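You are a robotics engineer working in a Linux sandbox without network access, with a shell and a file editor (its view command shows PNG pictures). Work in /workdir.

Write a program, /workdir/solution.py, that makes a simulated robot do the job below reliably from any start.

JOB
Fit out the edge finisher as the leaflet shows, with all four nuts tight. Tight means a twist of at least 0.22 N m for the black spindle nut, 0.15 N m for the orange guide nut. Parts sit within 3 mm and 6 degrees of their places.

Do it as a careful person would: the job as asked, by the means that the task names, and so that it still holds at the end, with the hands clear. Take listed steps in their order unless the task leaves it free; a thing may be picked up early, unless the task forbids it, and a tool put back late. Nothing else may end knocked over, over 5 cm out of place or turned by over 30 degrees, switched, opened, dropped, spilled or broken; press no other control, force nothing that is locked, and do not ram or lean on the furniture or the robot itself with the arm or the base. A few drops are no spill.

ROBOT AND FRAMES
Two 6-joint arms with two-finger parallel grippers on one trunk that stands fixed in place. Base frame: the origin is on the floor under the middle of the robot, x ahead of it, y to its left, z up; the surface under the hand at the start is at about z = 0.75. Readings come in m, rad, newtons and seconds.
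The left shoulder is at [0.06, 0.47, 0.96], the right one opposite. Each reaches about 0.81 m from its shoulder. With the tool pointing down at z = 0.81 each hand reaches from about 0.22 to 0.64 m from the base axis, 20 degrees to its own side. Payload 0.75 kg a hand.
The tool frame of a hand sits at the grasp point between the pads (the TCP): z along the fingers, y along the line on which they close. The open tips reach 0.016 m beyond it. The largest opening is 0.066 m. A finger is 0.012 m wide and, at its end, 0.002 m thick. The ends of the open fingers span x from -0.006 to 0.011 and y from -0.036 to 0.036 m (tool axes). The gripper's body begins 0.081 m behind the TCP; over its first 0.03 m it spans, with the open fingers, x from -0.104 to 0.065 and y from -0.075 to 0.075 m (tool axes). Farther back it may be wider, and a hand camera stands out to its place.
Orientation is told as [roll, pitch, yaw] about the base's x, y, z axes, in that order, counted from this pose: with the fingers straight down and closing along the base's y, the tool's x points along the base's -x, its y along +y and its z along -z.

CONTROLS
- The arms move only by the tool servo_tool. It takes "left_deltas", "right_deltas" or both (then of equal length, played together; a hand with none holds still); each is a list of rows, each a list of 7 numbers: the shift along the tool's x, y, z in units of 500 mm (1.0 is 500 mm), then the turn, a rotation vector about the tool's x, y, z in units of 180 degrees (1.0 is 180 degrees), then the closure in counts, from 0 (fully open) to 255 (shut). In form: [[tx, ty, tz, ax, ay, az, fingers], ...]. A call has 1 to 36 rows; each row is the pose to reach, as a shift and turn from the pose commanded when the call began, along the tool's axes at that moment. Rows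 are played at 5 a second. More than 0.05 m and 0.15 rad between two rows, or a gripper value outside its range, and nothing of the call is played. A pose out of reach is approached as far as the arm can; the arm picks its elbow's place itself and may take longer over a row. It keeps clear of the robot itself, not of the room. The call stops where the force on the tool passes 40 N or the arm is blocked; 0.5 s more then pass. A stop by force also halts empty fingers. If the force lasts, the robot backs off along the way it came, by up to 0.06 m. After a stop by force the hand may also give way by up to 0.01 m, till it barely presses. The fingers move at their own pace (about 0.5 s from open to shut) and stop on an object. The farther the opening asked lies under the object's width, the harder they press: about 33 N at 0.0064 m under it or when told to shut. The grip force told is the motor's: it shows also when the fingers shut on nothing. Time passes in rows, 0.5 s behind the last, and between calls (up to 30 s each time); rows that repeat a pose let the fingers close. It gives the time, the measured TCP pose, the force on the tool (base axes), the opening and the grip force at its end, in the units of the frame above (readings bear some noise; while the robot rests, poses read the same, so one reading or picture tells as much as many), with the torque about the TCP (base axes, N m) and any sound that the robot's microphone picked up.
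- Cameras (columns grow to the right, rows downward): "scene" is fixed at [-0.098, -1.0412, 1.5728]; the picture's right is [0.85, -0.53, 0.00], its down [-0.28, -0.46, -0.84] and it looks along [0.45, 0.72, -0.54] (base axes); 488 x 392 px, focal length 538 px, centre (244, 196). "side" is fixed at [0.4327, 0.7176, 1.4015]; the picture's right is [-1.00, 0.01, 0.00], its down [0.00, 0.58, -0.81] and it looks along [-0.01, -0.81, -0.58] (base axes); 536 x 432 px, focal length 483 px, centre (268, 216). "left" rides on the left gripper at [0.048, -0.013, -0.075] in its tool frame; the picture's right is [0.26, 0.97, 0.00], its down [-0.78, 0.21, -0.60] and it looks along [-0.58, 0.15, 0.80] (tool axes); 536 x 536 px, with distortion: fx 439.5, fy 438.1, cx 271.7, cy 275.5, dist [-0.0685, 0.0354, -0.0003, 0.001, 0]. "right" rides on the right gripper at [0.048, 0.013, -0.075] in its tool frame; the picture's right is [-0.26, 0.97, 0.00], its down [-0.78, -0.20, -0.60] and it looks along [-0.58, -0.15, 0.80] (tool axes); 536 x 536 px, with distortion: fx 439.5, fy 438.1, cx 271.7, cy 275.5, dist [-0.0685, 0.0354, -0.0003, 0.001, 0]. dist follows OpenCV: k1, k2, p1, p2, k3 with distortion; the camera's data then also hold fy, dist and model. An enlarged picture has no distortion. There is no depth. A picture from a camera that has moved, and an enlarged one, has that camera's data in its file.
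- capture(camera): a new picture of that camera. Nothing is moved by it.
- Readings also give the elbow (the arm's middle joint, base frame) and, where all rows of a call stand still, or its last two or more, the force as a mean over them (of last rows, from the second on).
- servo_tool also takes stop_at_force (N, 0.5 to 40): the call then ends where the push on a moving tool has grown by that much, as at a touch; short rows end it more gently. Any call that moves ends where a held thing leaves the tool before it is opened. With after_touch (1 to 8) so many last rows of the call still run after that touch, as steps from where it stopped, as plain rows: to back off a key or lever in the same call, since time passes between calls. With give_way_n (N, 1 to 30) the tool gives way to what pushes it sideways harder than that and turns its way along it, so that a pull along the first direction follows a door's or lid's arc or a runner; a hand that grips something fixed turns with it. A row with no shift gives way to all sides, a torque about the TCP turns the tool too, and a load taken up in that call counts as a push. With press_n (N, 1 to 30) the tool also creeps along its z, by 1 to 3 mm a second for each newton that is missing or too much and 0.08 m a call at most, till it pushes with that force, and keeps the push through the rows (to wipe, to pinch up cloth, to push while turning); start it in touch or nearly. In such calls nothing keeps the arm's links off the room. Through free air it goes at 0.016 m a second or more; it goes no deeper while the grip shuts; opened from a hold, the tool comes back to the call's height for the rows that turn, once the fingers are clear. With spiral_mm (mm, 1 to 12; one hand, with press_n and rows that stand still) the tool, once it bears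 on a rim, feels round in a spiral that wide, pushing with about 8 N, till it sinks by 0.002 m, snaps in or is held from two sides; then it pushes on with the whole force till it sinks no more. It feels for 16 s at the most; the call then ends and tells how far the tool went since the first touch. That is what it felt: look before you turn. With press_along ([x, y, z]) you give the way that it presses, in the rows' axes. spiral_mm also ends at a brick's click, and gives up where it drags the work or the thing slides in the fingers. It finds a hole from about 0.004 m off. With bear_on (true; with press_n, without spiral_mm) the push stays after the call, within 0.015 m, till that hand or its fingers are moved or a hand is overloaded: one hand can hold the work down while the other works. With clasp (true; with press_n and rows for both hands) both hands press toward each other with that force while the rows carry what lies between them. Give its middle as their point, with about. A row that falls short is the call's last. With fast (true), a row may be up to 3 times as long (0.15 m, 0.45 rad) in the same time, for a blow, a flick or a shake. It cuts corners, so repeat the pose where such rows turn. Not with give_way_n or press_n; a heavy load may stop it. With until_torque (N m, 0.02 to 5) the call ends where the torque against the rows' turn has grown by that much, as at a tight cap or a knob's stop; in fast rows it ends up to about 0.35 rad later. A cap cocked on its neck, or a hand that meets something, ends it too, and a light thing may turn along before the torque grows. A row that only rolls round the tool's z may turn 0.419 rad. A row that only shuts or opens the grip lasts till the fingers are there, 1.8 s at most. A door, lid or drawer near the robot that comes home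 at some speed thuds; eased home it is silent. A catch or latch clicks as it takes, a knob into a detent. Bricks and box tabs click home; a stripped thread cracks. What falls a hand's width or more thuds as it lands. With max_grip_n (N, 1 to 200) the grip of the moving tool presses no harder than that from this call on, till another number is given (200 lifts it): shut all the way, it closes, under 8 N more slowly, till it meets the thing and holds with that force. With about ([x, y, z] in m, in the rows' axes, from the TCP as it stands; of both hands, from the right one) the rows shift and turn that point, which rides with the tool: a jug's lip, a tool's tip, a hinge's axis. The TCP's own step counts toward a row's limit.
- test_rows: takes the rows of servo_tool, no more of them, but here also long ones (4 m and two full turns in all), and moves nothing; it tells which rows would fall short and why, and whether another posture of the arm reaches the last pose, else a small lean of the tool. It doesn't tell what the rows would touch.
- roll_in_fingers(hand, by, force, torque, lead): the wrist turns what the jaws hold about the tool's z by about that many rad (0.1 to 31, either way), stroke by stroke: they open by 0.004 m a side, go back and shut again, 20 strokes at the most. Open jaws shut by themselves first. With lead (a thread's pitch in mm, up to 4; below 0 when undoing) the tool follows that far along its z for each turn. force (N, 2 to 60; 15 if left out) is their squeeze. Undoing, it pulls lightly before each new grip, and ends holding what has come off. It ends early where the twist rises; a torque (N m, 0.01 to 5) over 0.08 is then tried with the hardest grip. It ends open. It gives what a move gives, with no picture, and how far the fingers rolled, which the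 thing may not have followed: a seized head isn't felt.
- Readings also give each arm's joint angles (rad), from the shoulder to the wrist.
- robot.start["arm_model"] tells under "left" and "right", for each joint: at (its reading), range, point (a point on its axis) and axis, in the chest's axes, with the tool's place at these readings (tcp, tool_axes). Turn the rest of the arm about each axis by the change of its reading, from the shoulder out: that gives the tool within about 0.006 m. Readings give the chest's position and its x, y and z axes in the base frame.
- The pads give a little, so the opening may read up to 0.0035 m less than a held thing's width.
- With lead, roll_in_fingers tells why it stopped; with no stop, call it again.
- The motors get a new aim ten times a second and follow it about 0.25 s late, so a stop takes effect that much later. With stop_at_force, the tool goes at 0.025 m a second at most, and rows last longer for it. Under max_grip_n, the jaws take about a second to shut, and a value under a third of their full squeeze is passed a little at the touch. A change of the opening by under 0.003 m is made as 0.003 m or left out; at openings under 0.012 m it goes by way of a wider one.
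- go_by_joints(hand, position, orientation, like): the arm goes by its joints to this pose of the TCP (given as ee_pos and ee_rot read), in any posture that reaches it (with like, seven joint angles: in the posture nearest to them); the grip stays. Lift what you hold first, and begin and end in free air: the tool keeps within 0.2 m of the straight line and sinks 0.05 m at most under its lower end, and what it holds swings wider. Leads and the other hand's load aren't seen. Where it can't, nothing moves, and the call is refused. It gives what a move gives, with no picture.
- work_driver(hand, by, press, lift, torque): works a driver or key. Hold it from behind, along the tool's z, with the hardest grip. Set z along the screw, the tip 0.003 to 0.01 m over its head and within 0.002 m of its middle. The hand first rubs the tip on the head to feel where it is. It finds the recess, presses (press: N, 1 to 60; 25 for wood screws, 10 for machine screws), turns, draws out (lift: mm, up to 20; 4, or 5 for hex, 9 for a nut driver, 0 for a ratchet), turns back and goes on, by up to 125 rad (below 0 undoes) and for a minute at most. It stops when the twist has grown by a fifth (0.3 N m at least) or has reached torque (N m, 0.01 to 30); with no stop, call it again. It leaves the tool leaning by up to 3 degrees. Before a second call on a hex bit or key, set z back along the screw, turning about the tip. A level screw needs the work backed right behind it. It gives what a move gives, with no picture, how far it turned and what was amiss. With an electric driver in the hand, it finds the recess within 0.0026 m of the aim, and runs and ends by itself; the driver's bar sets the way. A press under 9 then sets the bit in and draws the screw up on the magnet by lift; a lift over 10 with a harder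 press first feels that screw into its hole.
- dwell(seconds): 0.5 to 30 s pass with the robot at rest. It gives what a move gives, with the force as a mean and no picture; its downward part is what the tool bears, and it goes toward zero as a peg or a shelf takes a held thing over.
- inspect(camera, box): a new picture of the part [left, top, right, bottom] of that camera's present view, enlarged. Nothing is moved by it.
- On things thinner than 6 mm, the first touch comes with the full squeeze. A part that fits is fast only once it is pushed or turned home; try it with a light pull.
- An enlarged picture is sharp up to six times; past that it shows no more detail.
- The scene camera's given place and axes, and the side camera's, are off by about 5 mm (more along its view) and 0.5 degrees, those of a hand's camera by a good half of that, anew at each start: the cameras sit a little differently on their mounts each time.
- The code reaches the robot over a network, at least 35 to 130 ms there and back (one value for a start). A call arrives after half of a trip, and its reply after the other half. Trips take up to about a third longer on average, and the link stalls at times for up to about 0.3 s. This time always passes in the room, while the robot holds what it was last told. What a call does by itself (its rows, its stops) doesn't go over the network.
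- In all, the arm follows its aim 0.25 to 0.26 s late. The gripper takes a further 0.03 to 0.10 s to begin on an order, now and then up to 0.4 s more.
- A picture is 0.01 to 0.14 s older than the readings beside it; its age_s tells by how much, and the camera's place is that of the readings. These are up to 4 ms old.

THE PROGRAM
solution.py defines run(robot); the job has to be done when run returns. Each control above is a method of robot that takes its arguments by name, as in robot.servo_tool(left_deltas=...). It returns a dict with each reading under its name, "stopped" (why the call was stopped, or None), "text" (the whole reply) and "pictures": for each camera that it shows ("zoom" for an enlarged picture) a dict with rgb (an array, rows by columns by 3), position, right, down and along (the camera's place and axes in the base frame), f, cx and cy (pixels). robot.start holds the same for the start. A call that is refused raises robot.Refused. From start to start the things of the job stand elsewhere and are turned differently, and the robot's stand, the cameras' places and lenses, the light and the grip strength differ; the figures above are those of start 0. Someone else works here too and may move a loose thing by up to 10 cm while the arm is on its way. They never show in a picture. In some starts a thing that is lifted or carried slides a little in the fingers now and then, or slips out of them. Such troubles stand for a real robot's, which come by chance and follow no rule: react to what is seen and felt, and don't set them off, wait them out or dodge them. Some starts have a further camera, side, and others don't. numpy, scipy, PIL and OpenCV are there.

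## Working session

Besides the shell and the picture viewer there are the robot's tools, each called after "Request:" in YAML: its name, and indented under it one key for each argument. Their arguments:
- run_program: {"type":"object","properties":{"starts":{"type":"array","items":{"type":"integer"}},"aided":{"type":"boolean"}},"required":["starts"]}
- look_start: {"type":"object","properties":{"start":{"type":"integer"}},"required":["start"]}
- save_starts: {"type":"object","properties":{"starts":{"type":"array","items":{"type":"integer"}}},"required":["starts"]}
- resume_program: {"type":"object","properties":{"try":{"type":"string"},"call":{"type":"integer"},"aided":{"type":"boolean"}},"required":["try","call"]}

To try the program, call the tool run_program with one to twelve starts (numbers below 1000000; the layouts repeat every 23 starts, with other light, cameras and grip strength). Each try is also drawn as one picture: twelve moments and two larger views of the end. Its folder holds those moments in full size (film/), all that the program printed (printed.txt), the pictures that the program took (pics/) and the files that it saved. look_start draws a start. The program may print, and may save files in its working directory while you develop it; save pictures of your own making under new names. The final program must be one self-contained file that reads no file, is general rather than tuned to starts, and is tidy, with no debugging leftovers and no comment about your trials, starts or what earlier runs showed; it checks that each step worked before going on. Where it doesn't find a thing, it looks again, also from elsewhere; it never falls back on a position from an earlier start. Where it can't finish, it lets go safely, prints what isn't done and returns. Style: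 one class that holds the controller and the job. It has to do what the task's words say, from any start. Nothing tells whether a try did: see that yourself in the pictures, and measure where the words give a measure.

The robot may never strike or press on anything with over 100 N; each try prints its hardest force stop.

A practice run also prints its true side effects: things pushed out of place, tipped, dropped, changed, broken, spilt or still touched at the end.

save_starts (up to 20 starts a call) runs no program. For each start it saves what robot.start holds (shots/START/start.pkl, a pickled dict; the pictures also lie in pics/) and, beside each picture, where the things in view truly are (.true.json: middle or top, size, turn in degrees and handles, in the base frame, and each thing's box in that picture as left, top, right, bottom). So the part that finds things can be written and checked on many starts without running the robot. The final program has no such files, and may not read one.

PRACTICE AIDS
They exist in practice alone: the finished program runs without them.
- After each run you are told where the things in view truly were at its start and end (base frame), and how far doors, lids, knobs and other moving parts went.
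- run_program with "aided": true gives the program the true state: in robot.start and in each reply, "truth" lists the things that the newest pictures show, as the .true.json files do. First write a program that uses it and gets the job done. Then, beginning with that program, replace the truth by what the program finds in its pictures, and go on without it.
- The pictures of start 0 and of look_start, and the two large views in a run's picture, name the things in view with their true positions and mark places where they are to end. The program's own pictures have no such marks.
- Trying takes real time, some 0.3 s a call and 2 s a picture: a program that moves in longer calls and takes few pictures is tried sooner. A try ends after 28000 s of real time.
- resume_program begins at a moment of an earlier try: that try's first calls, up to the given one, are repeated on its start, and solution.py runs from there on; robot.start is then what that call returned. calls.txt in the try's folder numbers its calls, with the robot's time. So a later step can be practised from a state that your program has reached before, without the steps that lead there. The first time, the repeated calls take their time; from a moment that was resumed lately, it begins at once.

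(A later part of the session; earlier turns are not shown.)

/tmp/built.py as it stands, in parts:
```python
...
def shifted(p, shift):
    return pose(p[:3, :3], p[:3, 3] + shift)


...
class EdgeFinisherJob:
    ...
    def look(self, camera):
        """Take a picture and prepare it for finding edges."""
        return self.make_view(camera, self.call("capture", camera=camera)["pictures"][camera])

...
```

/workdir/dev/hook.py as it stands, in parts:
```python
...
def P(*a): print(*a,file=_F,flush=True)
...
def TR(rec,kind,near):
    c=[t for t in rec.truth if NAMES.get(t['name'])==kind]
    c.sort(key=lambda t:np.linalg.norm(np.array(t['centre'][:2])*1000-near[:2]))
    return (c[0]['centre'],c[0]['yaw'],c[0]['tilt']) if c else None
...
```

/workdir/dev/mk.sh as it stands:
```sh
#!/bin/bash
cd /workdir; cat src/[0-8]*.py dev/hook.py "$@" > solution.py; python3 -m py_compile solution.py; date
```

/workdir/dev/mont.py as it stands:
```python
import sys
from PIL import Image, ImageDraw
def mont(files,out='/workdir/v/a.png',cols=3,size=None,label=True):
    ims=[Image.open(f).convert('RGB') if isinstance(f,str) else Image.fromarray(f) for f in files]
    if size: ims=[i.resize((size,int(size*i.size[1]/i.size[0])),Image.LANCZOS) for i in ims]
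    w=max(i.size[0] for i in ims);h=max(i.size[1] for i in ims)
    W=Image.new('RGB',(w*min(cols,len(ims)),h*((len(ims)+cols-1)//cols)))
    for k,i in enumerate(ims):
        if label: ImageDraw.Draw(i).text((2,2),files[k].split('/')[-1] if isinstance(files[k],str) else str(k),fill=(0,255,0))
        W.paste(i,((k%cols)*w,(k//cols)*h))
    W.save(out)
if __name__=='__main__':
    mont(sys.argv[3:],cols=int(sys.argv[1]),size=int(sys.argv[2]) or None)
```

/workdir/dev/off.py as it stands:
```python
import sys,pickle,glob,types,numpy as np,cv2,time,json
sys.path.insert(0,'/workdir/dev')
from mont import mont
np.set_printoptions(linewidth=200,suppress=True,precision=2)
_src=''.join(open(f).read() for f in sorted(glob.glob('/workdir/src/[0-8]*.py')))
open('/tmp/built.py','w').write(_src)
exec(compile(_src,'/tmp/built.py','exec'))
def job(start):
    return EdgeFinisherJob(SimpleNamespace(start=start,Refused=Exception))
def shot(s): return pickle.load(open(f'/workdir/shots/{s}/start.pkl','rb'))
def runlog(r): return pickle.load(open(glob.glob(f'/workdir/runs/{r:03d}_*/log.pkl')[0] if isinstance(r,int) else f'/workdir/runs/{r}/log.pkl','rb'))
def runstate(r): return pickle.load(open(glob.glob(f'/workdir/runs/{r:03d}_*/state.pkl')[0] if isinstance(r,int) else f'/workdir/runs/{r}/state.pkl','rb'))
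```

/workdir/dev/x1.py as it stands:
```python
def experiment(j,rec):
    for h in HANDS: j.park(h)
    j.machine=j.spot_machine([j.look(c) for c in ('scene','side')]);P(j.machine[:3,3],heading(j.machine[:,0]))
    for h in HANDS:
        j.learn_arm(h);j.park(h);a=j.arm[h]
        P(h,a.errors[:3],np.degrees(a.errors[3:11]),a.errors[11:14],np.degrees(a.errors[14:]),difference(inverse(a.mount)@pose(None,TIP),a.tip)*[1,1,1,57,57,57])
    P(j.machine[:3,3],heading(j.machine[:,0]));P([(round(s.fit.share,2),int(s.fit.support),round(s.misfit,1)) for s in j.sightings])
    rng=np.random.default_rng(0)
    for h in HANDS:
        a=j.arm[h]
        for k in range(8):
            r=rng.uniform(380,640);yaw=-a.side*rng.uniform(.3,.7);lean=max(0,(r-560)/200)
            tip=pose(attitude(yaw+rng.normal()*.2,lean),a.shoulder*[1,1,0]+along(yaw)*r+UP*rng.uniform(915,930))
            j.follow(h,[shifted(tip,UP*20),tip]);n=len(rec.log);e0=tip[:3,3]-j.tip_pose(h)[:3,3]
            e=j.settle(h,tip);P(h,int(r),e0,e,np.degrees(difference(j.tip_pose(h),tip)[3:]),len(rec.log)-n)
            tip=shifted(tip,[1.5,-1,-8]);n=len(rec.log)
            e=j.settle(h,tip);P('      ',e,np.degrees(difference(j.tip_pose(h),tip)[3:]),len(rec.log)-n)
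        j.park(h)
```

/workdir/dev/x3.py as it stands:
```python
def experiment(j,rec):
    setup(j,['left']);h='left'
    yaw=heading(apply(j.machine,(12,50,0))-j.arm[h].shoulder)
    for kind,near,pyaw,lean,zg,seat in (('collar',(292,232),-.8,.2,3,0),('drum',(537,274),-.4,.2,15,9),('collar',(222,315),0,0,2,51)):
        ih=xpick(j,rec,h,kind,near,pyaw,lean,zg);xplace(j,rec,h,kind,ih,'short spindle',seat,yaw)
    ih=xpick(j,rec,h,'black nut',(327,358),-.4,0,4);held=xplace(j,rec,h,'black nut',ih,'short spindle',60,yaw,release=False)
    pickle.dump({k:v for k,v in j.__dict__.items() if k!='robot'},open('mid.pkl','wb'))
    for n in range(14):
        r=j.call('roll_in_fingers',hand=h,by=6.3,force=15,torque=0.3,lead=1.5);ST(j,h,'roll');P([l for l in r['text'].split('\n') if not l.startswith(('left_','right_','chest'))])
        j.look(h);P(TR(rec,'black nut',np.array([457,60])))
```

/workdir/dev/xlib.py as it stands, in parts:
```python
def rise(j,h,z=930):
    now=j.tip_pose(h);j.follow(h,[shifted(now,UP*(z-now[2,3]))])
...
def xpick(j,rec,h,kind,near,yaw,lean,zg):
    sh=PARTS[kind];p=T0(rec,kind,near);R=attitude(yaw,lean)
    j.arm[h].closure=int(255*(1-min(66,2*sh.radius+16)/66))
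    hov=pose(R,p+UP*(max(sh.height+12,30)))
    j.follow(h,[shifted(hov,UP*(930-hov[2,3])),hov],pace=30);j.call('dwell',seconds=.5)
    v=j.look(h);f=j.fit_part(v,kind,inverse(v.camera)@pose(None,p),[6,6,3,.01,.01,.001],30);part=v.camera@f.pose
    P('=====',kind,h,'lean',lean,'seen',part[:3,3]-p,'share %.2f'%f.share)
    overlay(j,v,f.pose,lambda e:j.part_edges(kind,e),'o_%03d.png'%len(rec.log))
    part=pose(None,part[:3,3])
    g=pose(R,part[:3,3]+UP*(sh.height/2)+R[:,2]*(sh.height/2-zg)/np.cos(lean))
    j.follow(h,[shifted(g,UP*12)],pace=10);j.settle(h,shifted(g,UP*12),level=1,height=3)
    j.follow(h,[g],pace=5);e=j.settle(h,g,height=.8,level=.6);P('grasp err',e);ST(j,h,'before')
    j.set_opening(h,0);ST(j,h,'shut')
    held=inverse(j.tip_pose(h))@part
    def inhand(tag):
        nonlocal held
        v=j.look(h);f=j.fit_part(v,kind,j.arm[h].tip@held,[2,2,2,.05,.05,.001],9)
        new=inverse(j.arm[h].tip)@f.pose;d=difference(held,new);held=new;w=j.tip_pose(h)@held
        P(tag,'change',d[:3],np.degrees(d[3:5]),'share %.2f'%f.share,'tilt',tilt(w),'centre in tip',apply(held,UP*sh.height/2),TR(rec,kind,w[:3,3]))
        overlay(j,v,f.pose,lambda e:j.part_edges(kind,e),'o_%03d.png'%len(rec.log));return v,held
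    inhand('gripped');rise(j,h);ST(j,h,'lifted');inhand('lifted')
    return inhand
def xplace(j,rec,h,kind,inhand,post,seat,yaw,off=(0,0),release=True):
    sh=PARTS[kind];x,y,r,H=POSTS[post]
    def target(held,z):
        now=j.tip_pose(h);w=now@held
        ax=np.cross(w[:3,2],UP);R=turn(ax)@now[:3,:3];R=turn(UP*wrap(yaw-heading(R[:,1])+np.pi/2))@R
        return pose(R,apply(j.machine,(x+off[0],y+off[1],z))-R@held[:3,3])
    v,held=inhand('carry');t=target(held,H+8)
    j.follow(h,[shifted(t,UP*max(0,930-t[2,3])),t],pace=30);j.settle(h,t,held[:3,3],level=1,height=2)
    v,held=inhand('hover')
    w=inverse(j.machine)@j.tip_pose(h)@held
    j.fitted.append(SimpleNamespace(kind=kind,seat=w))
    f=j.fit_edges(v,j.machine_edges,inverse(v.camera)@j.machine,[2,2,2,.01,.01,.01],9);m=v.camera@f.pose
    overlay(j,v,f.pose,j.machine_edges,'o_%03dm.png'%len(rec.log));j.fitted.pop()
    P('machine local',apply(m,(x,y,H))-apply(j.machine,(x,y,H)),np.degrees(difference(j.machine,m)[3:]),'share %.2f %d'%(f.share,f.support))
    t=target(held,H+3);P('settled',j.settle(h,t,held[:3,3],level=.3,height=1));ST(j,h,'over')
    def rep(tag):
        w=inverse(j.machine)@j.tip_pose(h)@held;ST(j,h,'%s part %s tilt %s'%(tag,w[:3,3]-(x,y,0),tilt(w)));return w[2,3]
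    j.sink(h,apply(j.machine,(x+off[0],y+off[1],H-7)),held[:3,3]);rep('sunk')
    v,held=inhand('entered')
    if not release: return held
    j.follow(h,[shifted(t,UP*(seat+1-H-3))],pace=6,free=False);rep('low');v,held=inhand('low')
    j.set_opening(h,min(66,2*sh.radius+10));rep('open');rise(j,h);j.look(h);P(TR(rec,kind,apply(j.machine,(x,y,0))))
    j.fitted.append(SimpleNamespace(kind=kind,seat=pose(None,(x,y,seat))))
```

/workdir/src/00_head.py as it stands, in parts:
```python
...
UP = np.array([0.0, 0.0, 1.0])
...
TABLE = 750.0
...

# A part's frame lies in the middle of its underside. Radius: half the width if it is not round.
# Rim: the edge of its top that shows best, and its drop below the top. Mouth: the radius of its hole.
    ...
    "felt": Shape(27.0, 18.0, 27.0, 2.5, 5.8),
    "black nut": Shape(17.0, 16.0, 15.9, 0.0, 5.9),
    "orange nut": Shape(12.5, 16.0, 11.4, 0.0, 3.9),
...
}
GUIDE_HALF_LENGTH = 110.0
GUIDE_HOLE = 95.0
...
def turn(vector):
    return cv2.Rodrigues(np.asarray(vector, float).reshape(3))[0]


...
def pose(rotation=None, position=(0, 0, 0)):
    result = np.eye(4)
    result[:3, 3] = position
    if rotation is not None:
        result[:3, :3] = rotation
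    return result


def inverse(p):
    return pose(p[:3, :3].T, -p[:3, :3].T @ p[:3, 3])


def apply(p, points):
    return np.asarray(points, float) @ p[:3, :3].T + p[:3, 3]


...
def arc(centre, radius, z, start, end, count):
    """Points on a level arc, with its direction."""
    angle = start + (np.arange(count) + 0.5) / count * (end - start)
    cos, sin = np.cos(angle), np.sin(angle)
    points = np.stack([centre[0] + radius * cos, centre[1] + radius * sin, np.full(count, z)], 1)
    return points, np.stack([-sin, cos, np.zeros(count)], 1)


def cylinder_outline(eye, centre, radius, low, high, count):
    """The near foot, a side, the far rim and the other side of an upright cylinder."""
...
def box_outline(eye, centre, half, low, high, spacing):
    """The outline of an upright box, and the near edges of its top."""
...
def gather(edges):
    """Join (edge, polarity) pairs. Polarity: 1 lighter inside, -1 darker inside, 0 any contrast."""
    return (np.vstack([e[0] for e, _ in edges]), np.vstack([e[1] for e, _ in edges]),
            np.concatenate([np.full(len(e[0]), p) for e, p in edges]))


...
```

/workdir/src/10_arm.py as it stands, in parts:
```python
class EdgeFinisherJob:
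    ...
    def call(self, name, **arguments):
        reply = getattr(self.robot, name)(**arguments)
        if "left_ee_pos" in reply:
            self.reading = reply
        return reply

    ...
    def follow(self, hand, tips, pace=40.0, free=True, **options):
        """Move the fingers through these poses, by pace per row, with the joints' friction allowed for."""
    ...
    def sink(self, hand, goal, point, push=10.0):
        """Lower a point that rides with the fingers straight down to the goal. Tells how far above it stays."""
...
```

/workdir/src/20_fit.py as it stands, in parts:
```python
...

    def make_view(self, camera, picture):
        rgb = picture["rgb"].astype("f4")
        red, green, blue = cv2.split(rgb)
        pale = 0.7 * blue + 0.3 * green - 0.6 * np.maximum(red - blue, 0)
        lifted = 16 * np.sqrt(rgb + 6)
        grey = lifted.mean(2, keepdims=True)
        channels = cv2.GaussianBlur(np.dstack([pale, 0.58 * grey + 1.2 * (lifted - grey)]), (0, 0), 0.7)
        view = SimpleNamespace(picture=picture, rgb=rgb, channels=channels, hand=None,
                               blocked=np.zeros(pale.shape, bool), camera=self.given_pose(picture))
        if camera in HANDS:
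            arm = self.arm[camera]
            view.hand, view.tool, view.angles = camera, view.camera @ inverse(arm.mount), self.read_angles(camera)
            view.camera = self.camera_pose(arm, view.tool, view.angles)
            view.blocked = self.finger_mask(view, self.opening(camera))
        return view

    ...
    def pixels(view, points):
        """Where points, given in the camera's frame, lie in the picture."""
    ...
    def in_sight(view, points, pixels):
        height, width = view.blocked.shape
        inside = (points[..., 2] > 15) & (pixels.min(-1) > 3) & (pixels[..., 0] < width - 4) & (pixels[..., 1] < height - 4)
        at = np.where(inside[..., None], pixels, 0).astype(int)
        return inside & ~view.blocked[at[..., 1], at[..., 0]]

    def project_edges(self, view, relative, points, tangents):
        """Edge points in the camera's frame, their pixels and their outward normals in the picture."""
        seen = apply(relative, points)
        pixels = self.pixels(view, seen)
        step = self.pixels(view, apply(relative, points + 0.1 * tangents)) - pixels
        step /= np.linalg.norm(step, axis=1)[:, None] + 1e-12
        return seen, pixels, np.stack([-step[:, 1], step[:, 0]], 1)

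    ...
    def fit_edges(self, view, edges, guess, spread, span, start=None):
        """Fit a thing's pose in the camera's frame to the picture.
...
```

View /workdir/v/a.png

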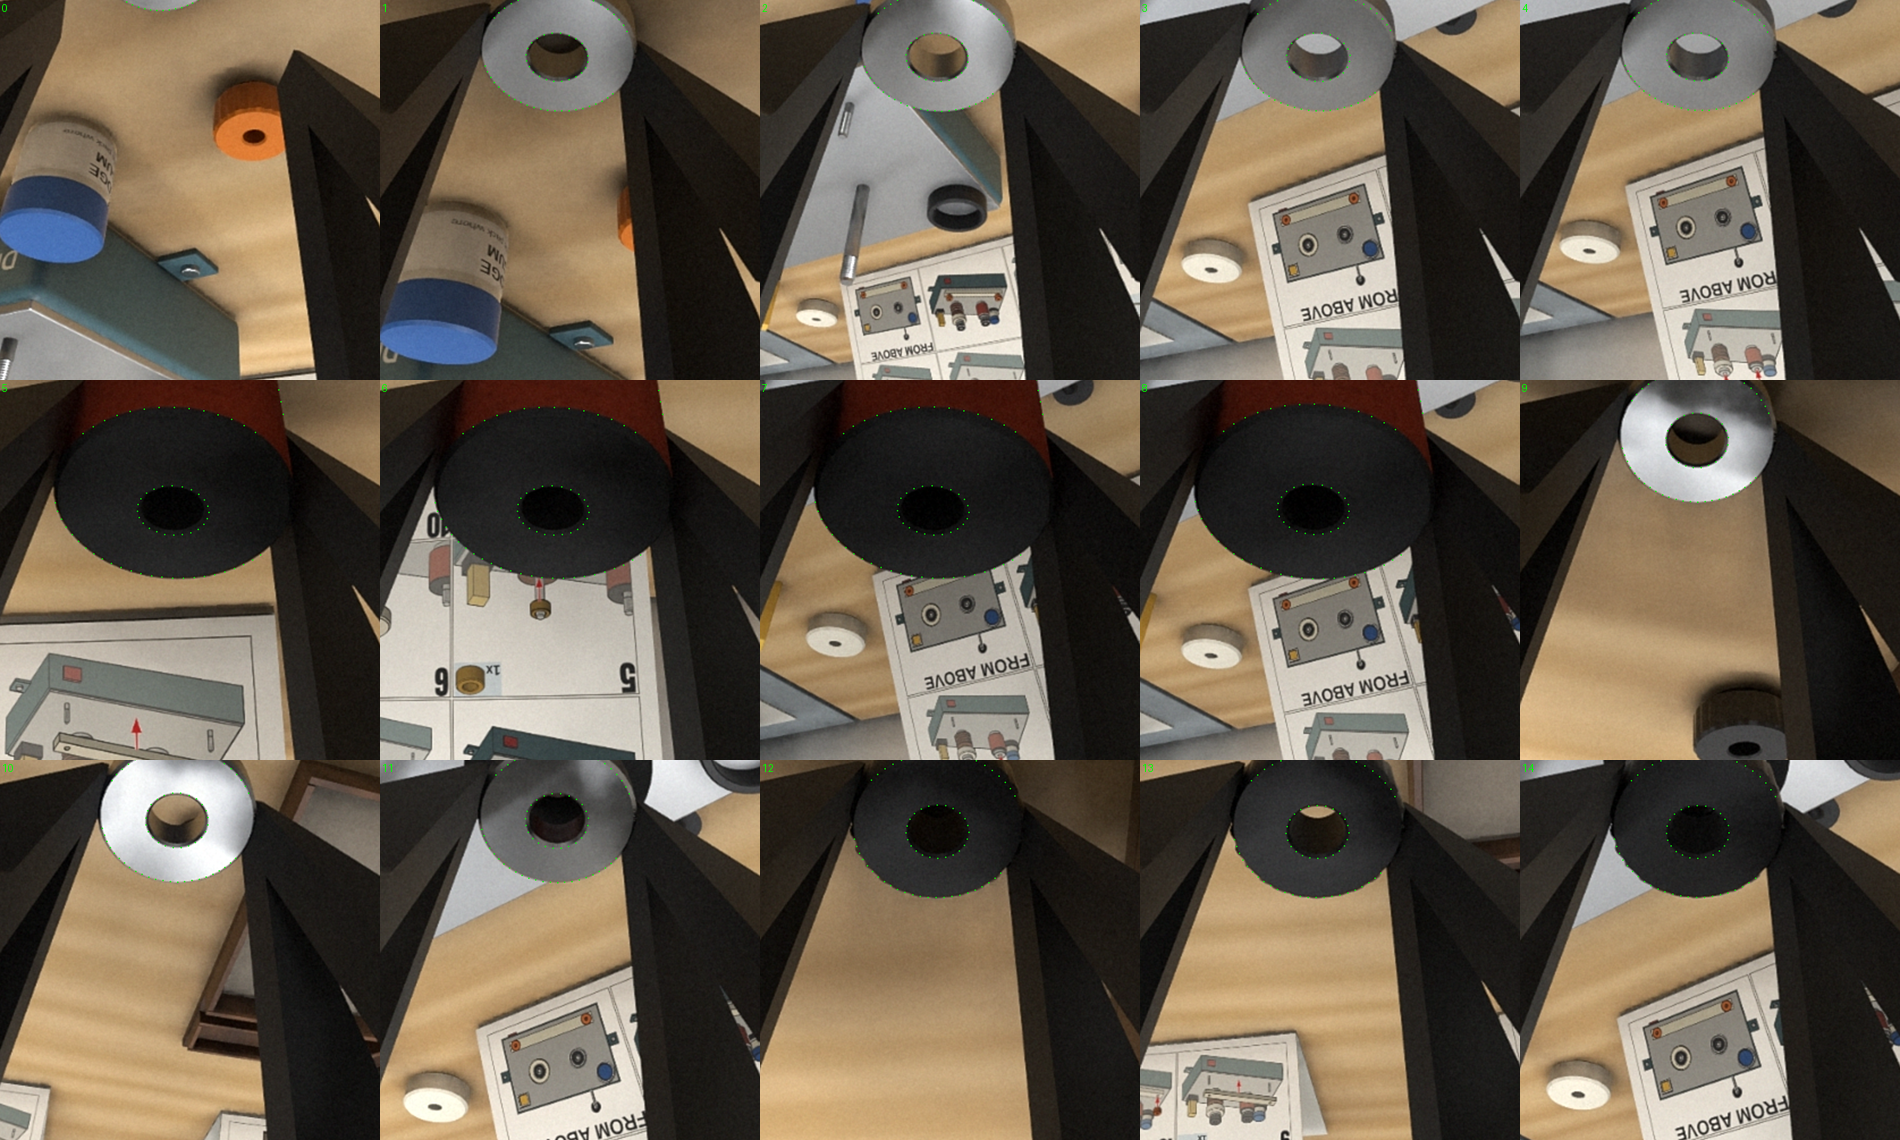

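```bash
cd /workdir; python3 - <<'EOF'
p='/workdir/src/00_head.py';s=open(p).read()
a=s.index("# A part's frame lies");b=s.index("GUIDE_HALF_LENGTH =")
s=s[:a]+'''# A part's frame lies in the middle of its underside. Its radius is half its width if it is not round.
# The face of its top ends in a bevel; the mouth is the radius of its hole at the top.
Shape = namedtuple("Shape", "radius height face bevel mouth")
PARTS = {
    "collar": Shape(16.0, 9.0, 15.03, 1.0, 6.2),
    "drum": Shape(21.5, 42.0, 19.8, 1.2, 6.2),
    "burnisher": Shape(24.0, 32.0, 22.75, 1.2, 6.2),
    "spacer": Shape(11.0, 12.0, 10.1, 0.9, 6.2),
    "felt": Shape(27.0, 18.0, 24.5, 2.5, 6.2),
    "black nut": Shape(17.0, 16.0, 15.85, 0.0, 5.9),
    "orange nut": Shape(12.5, 16.0, 11.35, 0.0, 3.9),
    "jar": Shape(17.0, 40.0, 16.0, 1.0, 0.0),
    "wax": Shape(10.0, 55.0, 9.8, 0.5, 0.0),
    "guide": Shape(12.0, 12.0, 11.8, 0.5, 4.0),
}
'''+s[b:]
open(p,'w').write(s)
p='/workdir/src/20_fit.py';s=open(p).read()
s=s.replace('''    def make_view(self, camera, picture):''','''    def look_closely(self, hand, point, radius):
        """An enlarged picture of what lies round a point, given in the camera's frame."""
        plain = SimpleNamespace(picture=self.robot.start["pictures"][hand])
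        size = plain.picture["rgb"].shape[0]
        half = int(np.clip(plain.picture["f"] * radius / point[2], size / 10, size / 2))
        left, top = np.clip(self.pixels(plain, point) - half, 0, size - 2 * half).astype(int).tolist()
        reply = self.call("inspect", camera=hand, box=[left, top, left + 2 * half, top + 2 * half])
        return self.make_view(hand, reply["pictures"]["zoom"])

    def make_view(self, camera, picture):''')
open(p,'w').write(s)
EOF
cat > src/30_parts.py <<'EOF'

    # ----------------------------------------------------------------------------------------- parts

    @staticmethod
    def part_edges(kind, eye):
        """The edges of a part that show from this place in its frame."""
        shape, middle = PARTS[kind], np.zeros(2)
        if kind in ("wax", "guide"):
            half = (shape.face + (GUIDE_HALF_LENGTH - shape.radius) * (kind == "guide"), shape.face)
            edges = sum(box_outline(eye, middle, half, 0.3, shape.height - shape.bevel, 3 if kind == "guide" else 1.5), [])
            edges += [arc((side * GUIDE_HOLE, 0), shape.mouth, shape.height, 0, 2 * np.pi, 24)
                      for side in (1, -1) if kind == "guide"]
            return gather([(edge, 0) for edge in edges])
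        edges = [arc(middle, shape.face, shape.height, 0, 2 * np.pi, 60)]
        bevels = [(shape.face + shape.bevel, shape.bevel, 1, 60)] if shape.bevel else []
        if shape.mouth:
            edges.append(arc(middle, shape.mouth, shape.height, 0, 2 * np.pi, 30))
            bevels.append((shape.mouth - 0.7, 0.7, -1, 30))
        for radius, drop, sense, count in bevels:
            points, tangents = arc(middle, radius, shape.height - drop, 0, 2 * np.pi, count)
            shows = ((sense * np.cross(tangents, UP) + UP) * (eye - points)).sum(1) > 0
            edges.append((points[shows], tangents[shows]))
        if shape.height > 17:
            foot, first, _, second = cylinder_outline(eye, middle, shape.radius - 0.2, shape.bevel, shape.height - 3, 12)
            edges += [foot, first, second]
        return gather([(edge, 0) for edge in edges])

    def fit_part(self, view, kind, guess, spread, span, start=None):
        return self.fit_edges(view, lambda eye: self.part_edges(kind, eye), guess, spread, span, start)
EOF
cat >> dev/off.py <<'EOF'
def overlay(j,view,rel,edges,scale=1):
    pts,tan,pol=edges(inverse(rel)[:3,3]);seen,px,n=j.project_edges(view,rel,pts,tan);ok=j.in_sight(view,seen,px)
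    im=cv2.resize(view.rgb.astype('u1'),None,fx=scale,fy=scale,interpolation=cv2.INTER_CUBIC)
    for p in px[ok]: cv2.circle(im,tuple(((p+.5)*scale).astype(int).tolist()),1,(0,255,0),-1)
    return im
def at(j,L,i):
    while 'left_ee_pos' not in L[i][2]: i-=1
    j.reading=L[i][2]
EOF
cat > dev/t4.py <<'EOF'
from off import *
L=runlog(13);S=runstate(13);j=job(L[0][2]);j.__dict__.update(S)
ims=[];tr=[t for t in L[0][2]['truth'] if t['name']!='leaflet']
for n,(k,h,i,p,cam) in enumerate(j.shots):
    at(j,L,i);v=j.make_view(h,L[i][2]['pictures'][h]);z=j.make_view(h,L[i+1][2]['pictures']['zoom'])
    g=pose(turn(UP*np.radians(tr[n//2]['yaw'])*(k in('wax','guide'))),[p[0]-2.5-.011*p[1],p[1]+.011*(p[0]-200),TABLE])
    yw=.05 if k in('wax','guide') else .001
    f=j.fit_part(v,k,inverse(v.camera)@g,[3,3,.02,.0003,.0003,yw],9);w=v.camera@f.pose
    f2=j.fit_part(z,k,inverse(z.camera)@w,[2,2,2,.0003,.0003,yw],9);w2=z.camera@f2.pose
    f3=j.fit_part(z,k,inverse(z.camera)@w,[2,2,2,.05,.05,yw],9);w3=z.camera@f3.pose
    print('%-11s'%k,z.rgb.shape[0],w[:3,3]-g[:3,3],'%.2f'%f.share,'| zoom',w2[:3,3]-g[:3,3],'%.2f'%f2.share,'| free',w3[:3,3]-g[:3,3],np.degrees(w3[:2,2]),'%.2f'%f3.share)
    if n%2: ims.append(overlay(j,z,f2.pose,lambda e:j.part_edges(k,e)))
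mont(ims,cols=5,size=380)
EOF
python3 dev/t4.py
```

```text
collar      536 [ 0.49  0.52 -0.  ] 0.71 | zoom [0.48 0.43 0.04] 0.66 | free [0.36 0.5  0.27] [ 0.26 -0.18] 0.65
collar      536 [ 0.5   0.57 -0.  ] 0.72 | zoom [ 0.54  0.36 -0.02] 0.73 | free [ 0.67  0.31 -0.23] [-0.4   0.07] 0.73
drum        536 [-0.63 -0.23  0.01] 0.63 | zoom [-1.22 -0.17  1.31] 0.54 | free [-0.55 -0.29  0.84] [-0.7   0.13] 0.61
drum        536 [-0.47 -0.31 -0.  ] 0.64 | zoom [-0.69 -0.31  0.12] 0.52 | free [-0.31 -0.34 -0.06] [-0.48  0.04] 0.58
collar      536 [ 0.57  0.92 -0.  ] 0.75 | zoom [0.38 0.98 0.79] 0.65 | free [0.22 1.08 1.1 ] [ 0.41 -0.19] 0.65
collar      536 [ 0.61  0.9  -0.  ] 0.74 | zoom [0.53 0.9  0.54] 0.74 | free [0.6  0.89 0.43] [-0.24 -0.06] 0.75
collar      536 [-0.13 -0.47 -0.  ] 0.69 | zoom [-0.08 -0.42  0.12] 0.65 | free [-0.22 -0.5   0.39] [0.35 0.13] 0.65
collar      536 [-0.16 -0.49 -0.  ] 0.68 | zoom [ 0.1  -0.29 -0.36] 0.72 | free [ 0.27 -0.18 -0.65] [-0.37 -0.21] 0.73
burnisher   536 [ 0.21  0.56 -0.01] 0.75 | zoom [ 0.19  0.53 -0.2 ] 0.69 | free [ 0.3   0.47 -0.3 ] [-0.15  0.07] 0.70
burnisher   536 [ 0.2   0.6  -0.02] 0.68 | zoom [ 0.2   0.49 -0.47] 0.70 | free [ 0.73  0.03 -0.98] [-0.63  0.57] 0.70
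spacer      536 [-0.79 -0.26 -0.  ] 0.79 | zoom [-0.41 -0.22 -0.7 ] 0.76 | free [-0.35 -0.24 -0.77] [-0.14  0.13] 0.76
spacer      536 [-0.87 -0.63 -0.  ] 0.78 | zoom [-0.6  -0.6  -0.67] 0.79 | free [-0.51 -0.61 -0.77] [-0.19  0.08] 0.79
felt        536 [-1.56 -2.66 -0.01] 0.71 | zoom [-2.09 -2.82  0.25] 0.64 | free [-1.86 -2.8   0.09] [-0.19  0.12] 0.65
felt        536 [-2.09 -2.3  -0.02] 0.64 | zoom [-2.01 -2.27 -0.32] 0.62 | free [-1.66 -2.23 -0.54] [-0.26  0.1 ] 0.64
collar      536 [-0.74 -1.3  -0.  ] 0.66 | zoom [-0.35 -1.14 -0.61] 0.66 | free [-0.37 -1.17 -0.57] [0.03 0.16] 0.66
collar      536 [-0.69 -1.12 -0.01] 0.67 | zoom [-0.19 -0.84 -0.88] 0.76 | free [-0.11 -0.82 -0.99] [-0.19 -0.01] 0.75
guide       536 [ 0.23 -0.72  0.  ] 0.85 | zoom [-0.05 -0.73  0.71] 0.87 | free [-0.1  -0.73  0.76] [0.25 0.  ] 0.87
guide       536 [ 0.19 -0.76  0.  ] 0.86 | zoom [-0.05 -0.77  0.66] 0.87 | free [-0.11 -0.77  0.72] [0.3  0.02] 0.87
wax         536 [-0.81 -1.62 -0.01] 0.72 | zoom [ 1.09 -1.11 -3.41] 0.67 | free [ 0.98 -1.15 -2.97] [-0.32 -0.04] 0.70
wax         536 [-1.06 -1.49 -0.  ] 0.58 | zoom [ 0.86 -1.13 -3.35] 0.66 | free [ 0.87 -1.16 -3.33] [-0.06  0.05] 0.67
jar         536 [ 0.14 -0.12 -0.  ] 0.73 | zoom [ 0.57 -0.44 -1.66] 0.78 | free [ 1.2  -0.98 -2.2 ] [-0.62  0.6 ] 0.82
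jar         536 [ 0.33 -0.17 -0.01] 0.67 | zoom [ 0.64 -0.38 -1.42] 0.76 | free [ 1.11 -0.8  -1.72] [-0.53  0.53] 0.80
black nut   536 [-0.41  0.51  0.  ] 0.75 | zoom [-0.62  0.54  0.36] 0.83 | free [-0.64  0.51  0.37] [0.05 0.11] 0.83
black nut   536 [-0.41  0.63  0.  ] 0.72 | zoom [-0.62  0.56  0.41] 0.84 | free [-0.6   0.5   0.39] [-0.03  0.23] 0.84
orange nut  536 [-0.05  0.67  0.  ] 0.70 | zoom [-0.72  0.91  0.96] 0.83 | free [-0.72  0.91  0.96] [0.02 0.03] 0.84
orange nut  536 [-0.21  0.76  0.  ] 0.70 | zoom [-0.66  0.87  0.87] 0.84 | free [-0.56  0.72  0.73] [-0.17  0.47] 0.85
black nut   536 [-1.13 -0.27  0.  ] 0.74 | zoom [-1.22 -0.38  0.25] 0.81 | free [-1.13 -0.36  0.15] [-0.21 -0.01] 0.80
black nut   536 [-1.35 -0.43  0.  ] 0.73 | zoom [-1.44 -0.52  0.29] 0.80 | free [-1.25 -0.52  0.14] [-0.44  0.11] 0.80
orange nut  536 [ 0.21 -0.58  0.  ] 0.77 | zoom [-0.39 -1.09  1.39] 0.86 | free [-0.34 -1.02  1.29] [-0.05 -0.18] 0.86
orange nut  536 [-0.17 -0.72  0.  ] 0.75 | zoom [-0.61 -1.11  1.04] 0.87 | free [-0.52 -1.02  0.9 ] [-0.15 -0.18] 0.87
```

View /workdir/v/a.png

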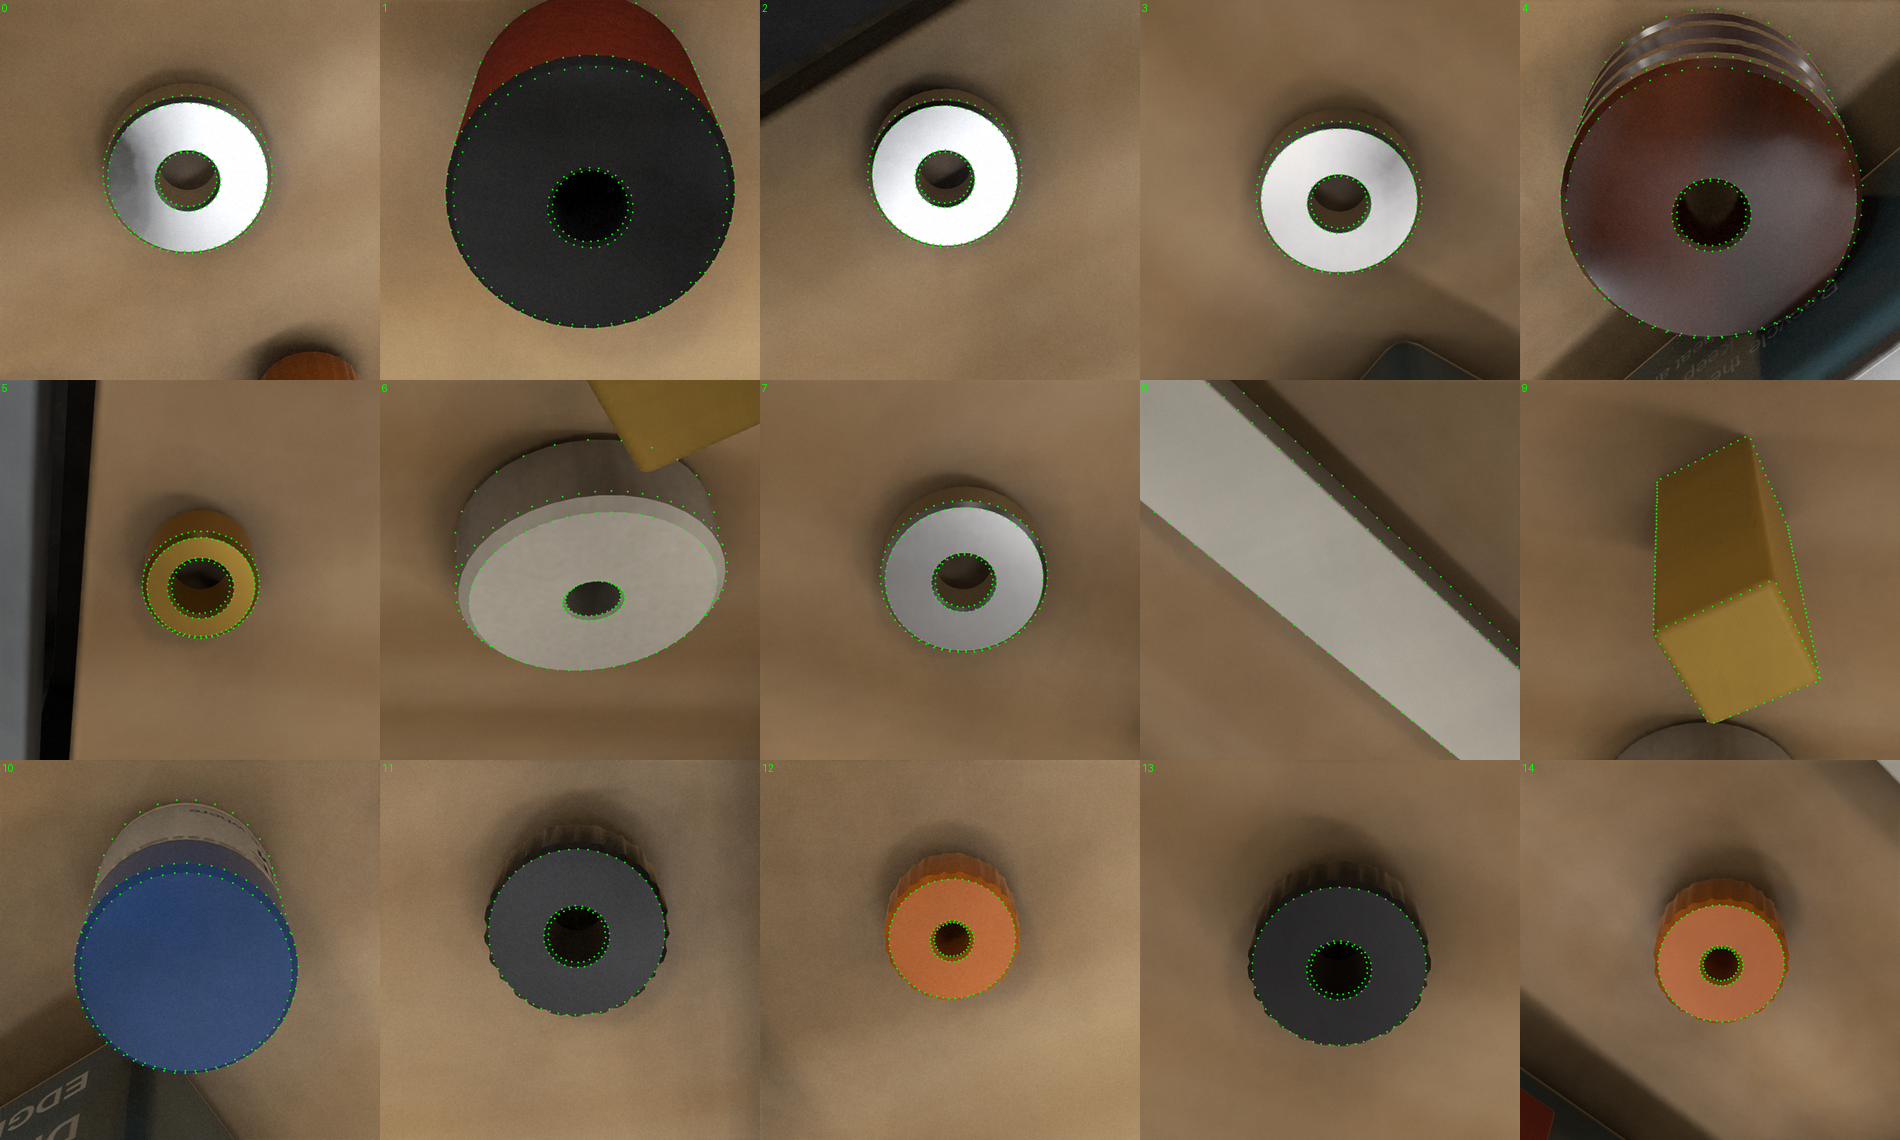

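```bash
cd /workdir; python3 - <<'EOF'
p='/workdir/src/00_head.py';s=open(p).read()
s=s.replace("Shape(17.0, 16.0, 15.85,","Shape(17.0, 16.0, 15.9,").replace("Shape(12.5, 16.0, 11.35,","Shape(12.5, 16.0, 11.45,").replace("Shape(17.0, 40.0, 16.0, 1.0","Shape(16.8, 40.0, 15.8, 1.0").replace("55.0, 9.8, 0.5","55.0, 9.55, 0.5")
open(p,'w').write(s)
p='/workdir/dev/xlib.py';s=open(p).read()
s=s.replace("""    P('=====',kind""","""    v=j.look_closely(h,apply(f.pose,UP*sh.height/2),sh.radius*1.3+sh.height*.3);f=j.fit_part(v,kind,f.pose,[1,1,.05,.001,.001,.001],9);part=v.camera@f.pose
    P('=====',kind""").replace("[6,6,3,.01,.01,.001],30","[6,6,.02,.001,.001,.001],30")
s=s.replace("""v=j.look(h);f=j.fit_part(v,kind,j.arm[h].tip@held,[2,2,2,.05,.05,.001],9)""","""g=j.arm[h].tip@held;v=j.look_closely(h,apply(g,UP*sh.height*.7),sh.radius*1.3+sh.height*.3);f=j.fit_part(v,kind,g,[2,2,.02,.003,.003,.001],16 if tag=='gripped' else 5)""")
s=s.replace("""    f=j.fit_edges(v,j.machine_edges,inverse(v.camera)@j.machine,[2,2,2,.01,.01,.01],9)""","""    v=j.look(h);f=j.fit_edges(v,j.machine_edges,inverse(v.camera)@j.machine,[.5,.5,.5,.001,.001,.001],9)""")
s=s.replace("j.sink(h,apply(j.machine,(x+off[0],y+off[1],H-7)),held[:3,3]);rep('sunk')","left=j.sink(h,apply(j.machine,(x+off[0],y+off[1],H-7)),held[:3,3]);rep('sunk');assert left<3 or not release")
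open(p,'w').write(s)
p='/workdir/dev/x3.py';s=open(p).read()
s=s.replace("range(14)","range(8)")
open(p,'w').write(s)
EOF
dev/mk.sh dev/xlib.py dev/x3.py
```

```text
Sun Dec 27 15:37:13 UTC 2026
```

Request:
run_program:
  starts: [4]
  aided: true

```text
start 4: the program ran to its end; ended at 96 s after 81 calls; force stops 0; side effects: none; picture: runs/019_start4/film.png
truly, at the start (base frame, m): steel collar middle [0.292, 0.232, 0.754], turned 123.0 degrees; sanding drum middle [0.537, 0.274, 0.771], turned -158.0 degrees; steel collar middle [0.222, 0.315, 0.754], turned -121.0 degrees; steel collar middle [0.339, -0.15, 0.754], turned -97.0 degrees; grooved burnisher middle [0.336, 0.019, 0.766], turned 171.0 degrees; brass spacer middle [0.415, -0.317, 0.756], turned -12.0 degrees; felt buff middle [0.698, -0.209, 0.759], turned -83.0 degrees; steel collar middle [0.494, -0.183, 0.754], turned -91.0 degrees; strap guide middle [0.256, -0.13, 0.756], turned 92.0 degrees; beeswax stick middle [0.617, -0.217, 0.777], turned -55.0 degrees; little gum jar middle [0.344, 0.161, 0.77], turned 165.0 degrees; black spindle nut middle [0.327, 0.358, 0.758], turned 0.0 degrees; orange guide nut middle [0.355, 0.227, 0.758], turned -11.0 degrees; black spindle nut middle [0.336, -0.271, 0.758], turned 46.0 degrees; orange guide nut middle [0.309, -0.072, 0.758], turned 13.0 degrees; leaflet middle [0.736, 0.085, 0.883], turned -89.0 degrees
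truly, at the end (base frame, m): steel collar middle [0.274, 0.312, 0.754], turned 115.0 degrees; sanding drum middle [0.537, 0.274, 0.771], turned -158.0 degrees; steel collar middle [0.222, 0.315, 0.754], turned -121.0 degrees; steel collar middle [0.339, -0.15, 0.754], turned -97.0 degrees; grooved burnisher middle [0.336, 0.019, 0.766], turned 171.0 degrees; brass spacer middle [0.415, -0.317, 0.756], turned -12.0 degrees; felt buff middle [0.698, -0.209, 0.759], turned -83.0 degrees; steel collar middle [0.494, -0.183, 0.754], turned -91.0 degrees; strap guide middle [0.256, -0.13, 0.756], turned 92.0 degrees; beeswax stick middle [0.617, -0.217, 0.777], turned -55.0 degrees; little gum jar middle [0.344, 0.161, 0.77], turned 165.0 degrees; black spindle nut middle [0.327, 0.358, 0.758], turned 0.0 degrees; orange guide nut middle [0.355, 0.227, 0.758], turned -11.0 degrees; black spindle nut middle [0.336, -0.271, 0.758], turned 46.0 degrees; orange guide nut middle [0.309, -0.072, 0.758], turned 13.0 degrees; leaflet middle [0.736, 0.085, 0.883], turned -89.0 degrees
```

```bash
cd /workdir; R=$(ls -d runs/* | tail -1); cut -c1-400 $R/o.txt | grep -v "^carry\|^lifted\|^before\|^shut"
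```

```text
===== collar left lean 0.2 seen [-0.11  0.   -0.  ] share 0.00
grasp err [ 0.27 -0.07 -0.05]
gripped change [0. 0. 0.] [0. 0.] share 0.00 tilt [-0. -0.] centre in tip [-0.09 -0.94 -1.04] ([0.274, 0.312, 0.754], 115.0, 0)
hover change [-0.08 -0.19  0.  ] [0. 0.] share 0.05 tilt [ 0.16 -0.33] centre in tip [ 0.38 -1.09 -1.13] ([0.339, -0.15, 0.754], -97.0, 0)
machine local [-0.39  0.23 -0.27] [ 0.01 -0.03 -0.01] share 0.81 103
settled [-0.11  0.2  -0.53]
over #71 tip [451.85  58.51 880.97] F [0.0, -0.2, 0.1] T [-0.03, 0.02, 0.02] w 0.0 g 25.9  
   sink [ -0.11   0.2  -10.53] [-0.11  0.2  -3.  ] 0.0 [1.6, -1.1, 0.9]
   sink [ 0.56 -0.89 -7.65] [-1.14 -1.39 -2.  ] 1.9 [0.5, 0.4, 1.8]
   sink [ 0.52 -0.36 -7.53] [ 1.52  1.39 -5.  ] 0.0 [2.0, -3.9, 2.0]
   sink [-0.4   0.14 -5.67] [-1.85 -1.36 -3.  ] 2.8 [1.1, -0.8, 3.0]
   sink [-1.38  0.93 -5.42] [-0.18 -0.32  5.5 ] 0.0 [-4.9, 5.1, -0.2]
   sink [ 0.03  0.6  -6.09] [ 0.73  2.3  -3.33] 0.0 [3.0, -3.5, 4.5]
   sink [ 0.1   0.65 -3.97] [ 0.2   0.5  -3.33] 3.3 [4.3, -5.8, 9.7]
   sink [-0.07  0.61 -3.94] [-0.07  0.56 -2.5 ] 5.8 [2.8, -3.6, 12.4]
   sink [-0.12  0.66 -3.91] [-0.12  0.61 -2.33] 8.1 [3.3, -5.6, 13.8]
   sink [-0.18  0.61 -3.95] [-0.38  0.81 -4.33] 12.4 [1.5, -5.3, 16.0]
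sunk part [ 0.18 -0.68 70.89] tilt [-0.56  0.56] #81 tip [451.85  58.11 874.35] F [1.5, -5.3, 16.0] T [0.26, 0.23, 0.04] w 0.0 g 25.9  
Traceback (most recent call last):
  File "solution.py", line 778, in run
    try: experiment(job,rec)
         ~~~~~~~~~~^^^^^^^^^
  File "solution.py", line 858, in experiment
    ih=xpick(j,rec,h,kind,near,pyaw,lean,zg);xplace(j,rec,h,kind,ih,'short spindle',seat,yaw)
                                             ~~~~~~^^^^^^^^^^^^^^^^^^^^^^^^^^^^^^^^^^^^^^^^^^
  File "solution.py", line 848, in xplace
    left=j.sink(h,apply(j.machine,(x+off[0],y+off[1],H-7)),held[:3,3]);rep('sunk');assert left<3 or not release
                                                                                          ^^^^^^^^^^^^^^^^^^^^^
AssertionError
```

```bash
cd /workdir; python3 - <<'EOF'
p='/workdir/dev/xlib.py';s=open(p).read()
s=s.replace("""    v=j.look(h);f=j.fit_part(v,kind,inverse(v.camera)@pose(None,p)""","""    j.look('scene');t=TR(rec,kind,p);j.look('side');t2=TR(rec,kind,p);j.look(h)
    q=min([np.array([x[0][0]*1000,x[0][1]*1000,TABLE]) for x in (t,t2,TR(rec,kind,p)) if x],key=lambda q:np.linalg.norm(q-p))
    if np.linalg.norm(q-p)>5:
        P('moved',q);rise(j,h);hov=shifted(hov,q-p);p=q;j.follow(h,[shifted(hov,UP*(930-hov[2,3])),hov],pace=30);j.call('dwell',seconds=.5)
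    v=j.look(h);f=j.fit_part(v,kind,inverse(v.camera)@pose(None,p)""")
open(p,'w').write(s)
EOF
dev/mk.sh dev/xlib.py dev/x3.py
```

```text
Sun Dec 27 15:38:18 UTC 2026
```

Request:
run_program:
  starts: [4]
  aided: true

```text
start 4: the program ran to its end; ended at 125 s after 112 calls; force stops 0; side effects: fin drum is still touched; picture: runs/020_start4/film.png
truly, at the start (base frame, m): steel collar middle [0.292, 0.232, 0.754], turned 123.0 degrees; sanding drum middle [0.537, 0.274, 0.771], turned -158.0 degrees; steel collar middle [0.222, 0.315, 0.754], turned -121.0 degrees; steel collar middle [0.339, -0.15, 0.754], turned -97.0 degrees; grooved burnisher middle [0.336, 0.019, 0.766], turned 171.0 degrees; brass spacer middle [0.415, -0.317, 0.756], turned -12.0 degrees; felt buff middle [0.698, -0.209, 0.759], turned -83.0 degrees; steel collar middle [0.494, -0.183, 0.754], turned -91.0 degrees; strap guide middle [0.256, -0.13, 0.756], turned 92.0 degrees; beeswax stick middle [0.617, -0.217, 0.777], turned -55.0 degrees; little gum jar middle [0.344, 0.161, 0.77], turned 165.0 degrees; black spindle nut middle [0.327, 0.358, 0.758], turned 0.0 degrees; orange guide nut middle [0.355, 0.227, 0.758], turned -11.0 degrees; black spindle nut middle [0.336, -0.271, 0.758], turned 46.0 degrees; orange guide nut middle [0.309, -0.072, 0.758], turned 13.0 degrees; leaflet middle [0.736, 0.085, 0.883], turned -89.0 degrees
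truly, at the end (base frame, m): steel collar middle [0.458, 0.06, 0.806], turned 120.0 degrees; sanding drum middle [0.459, 0.058, 0.897], turned 178.0 degrees; steel collar middle [0.222, 0.315, 0.754], turned -121.0 degrees; steel collar middle [0.339, -0.15, 0.754], turned -97.0 degrees; grooved burnisher middle [0.336, 0.019, 0.766], turned 171.0 degrees; brass spacer middle [0.415, -0.317, 0.756], turned -12.0 degrees; felt buff middle [0.698, -0.209, 0.759], turned -83.0 degrees; steel collar middle [0.494, -0.183, 0.754], turned -91.0 degrees; strap guide middle [0.256, -0.13, 0.756], turned 92.0 degrees; beeswax stick middle [0.617, -0.217, 0.777], turned -55.0 degrees; little gum jar middle [0.344, 0.161, 0.77], turned 165.0 degrees; black spindle nut middle [0.327, 0.358, 0.758], turned 0.0 degrees; orange guide nut middle [0.355, 0.227, 0.758], turned -11.0 degrees; black spindle nut middle [0.336, -0.271, 0.758], turned 46.0 degrees; orange guide nut middle [0.309, -0.072, 0.758], turned 13.0 degrees; leaflet middle [0.736, 0.085, 0.883], turned -89.0 degrees
```

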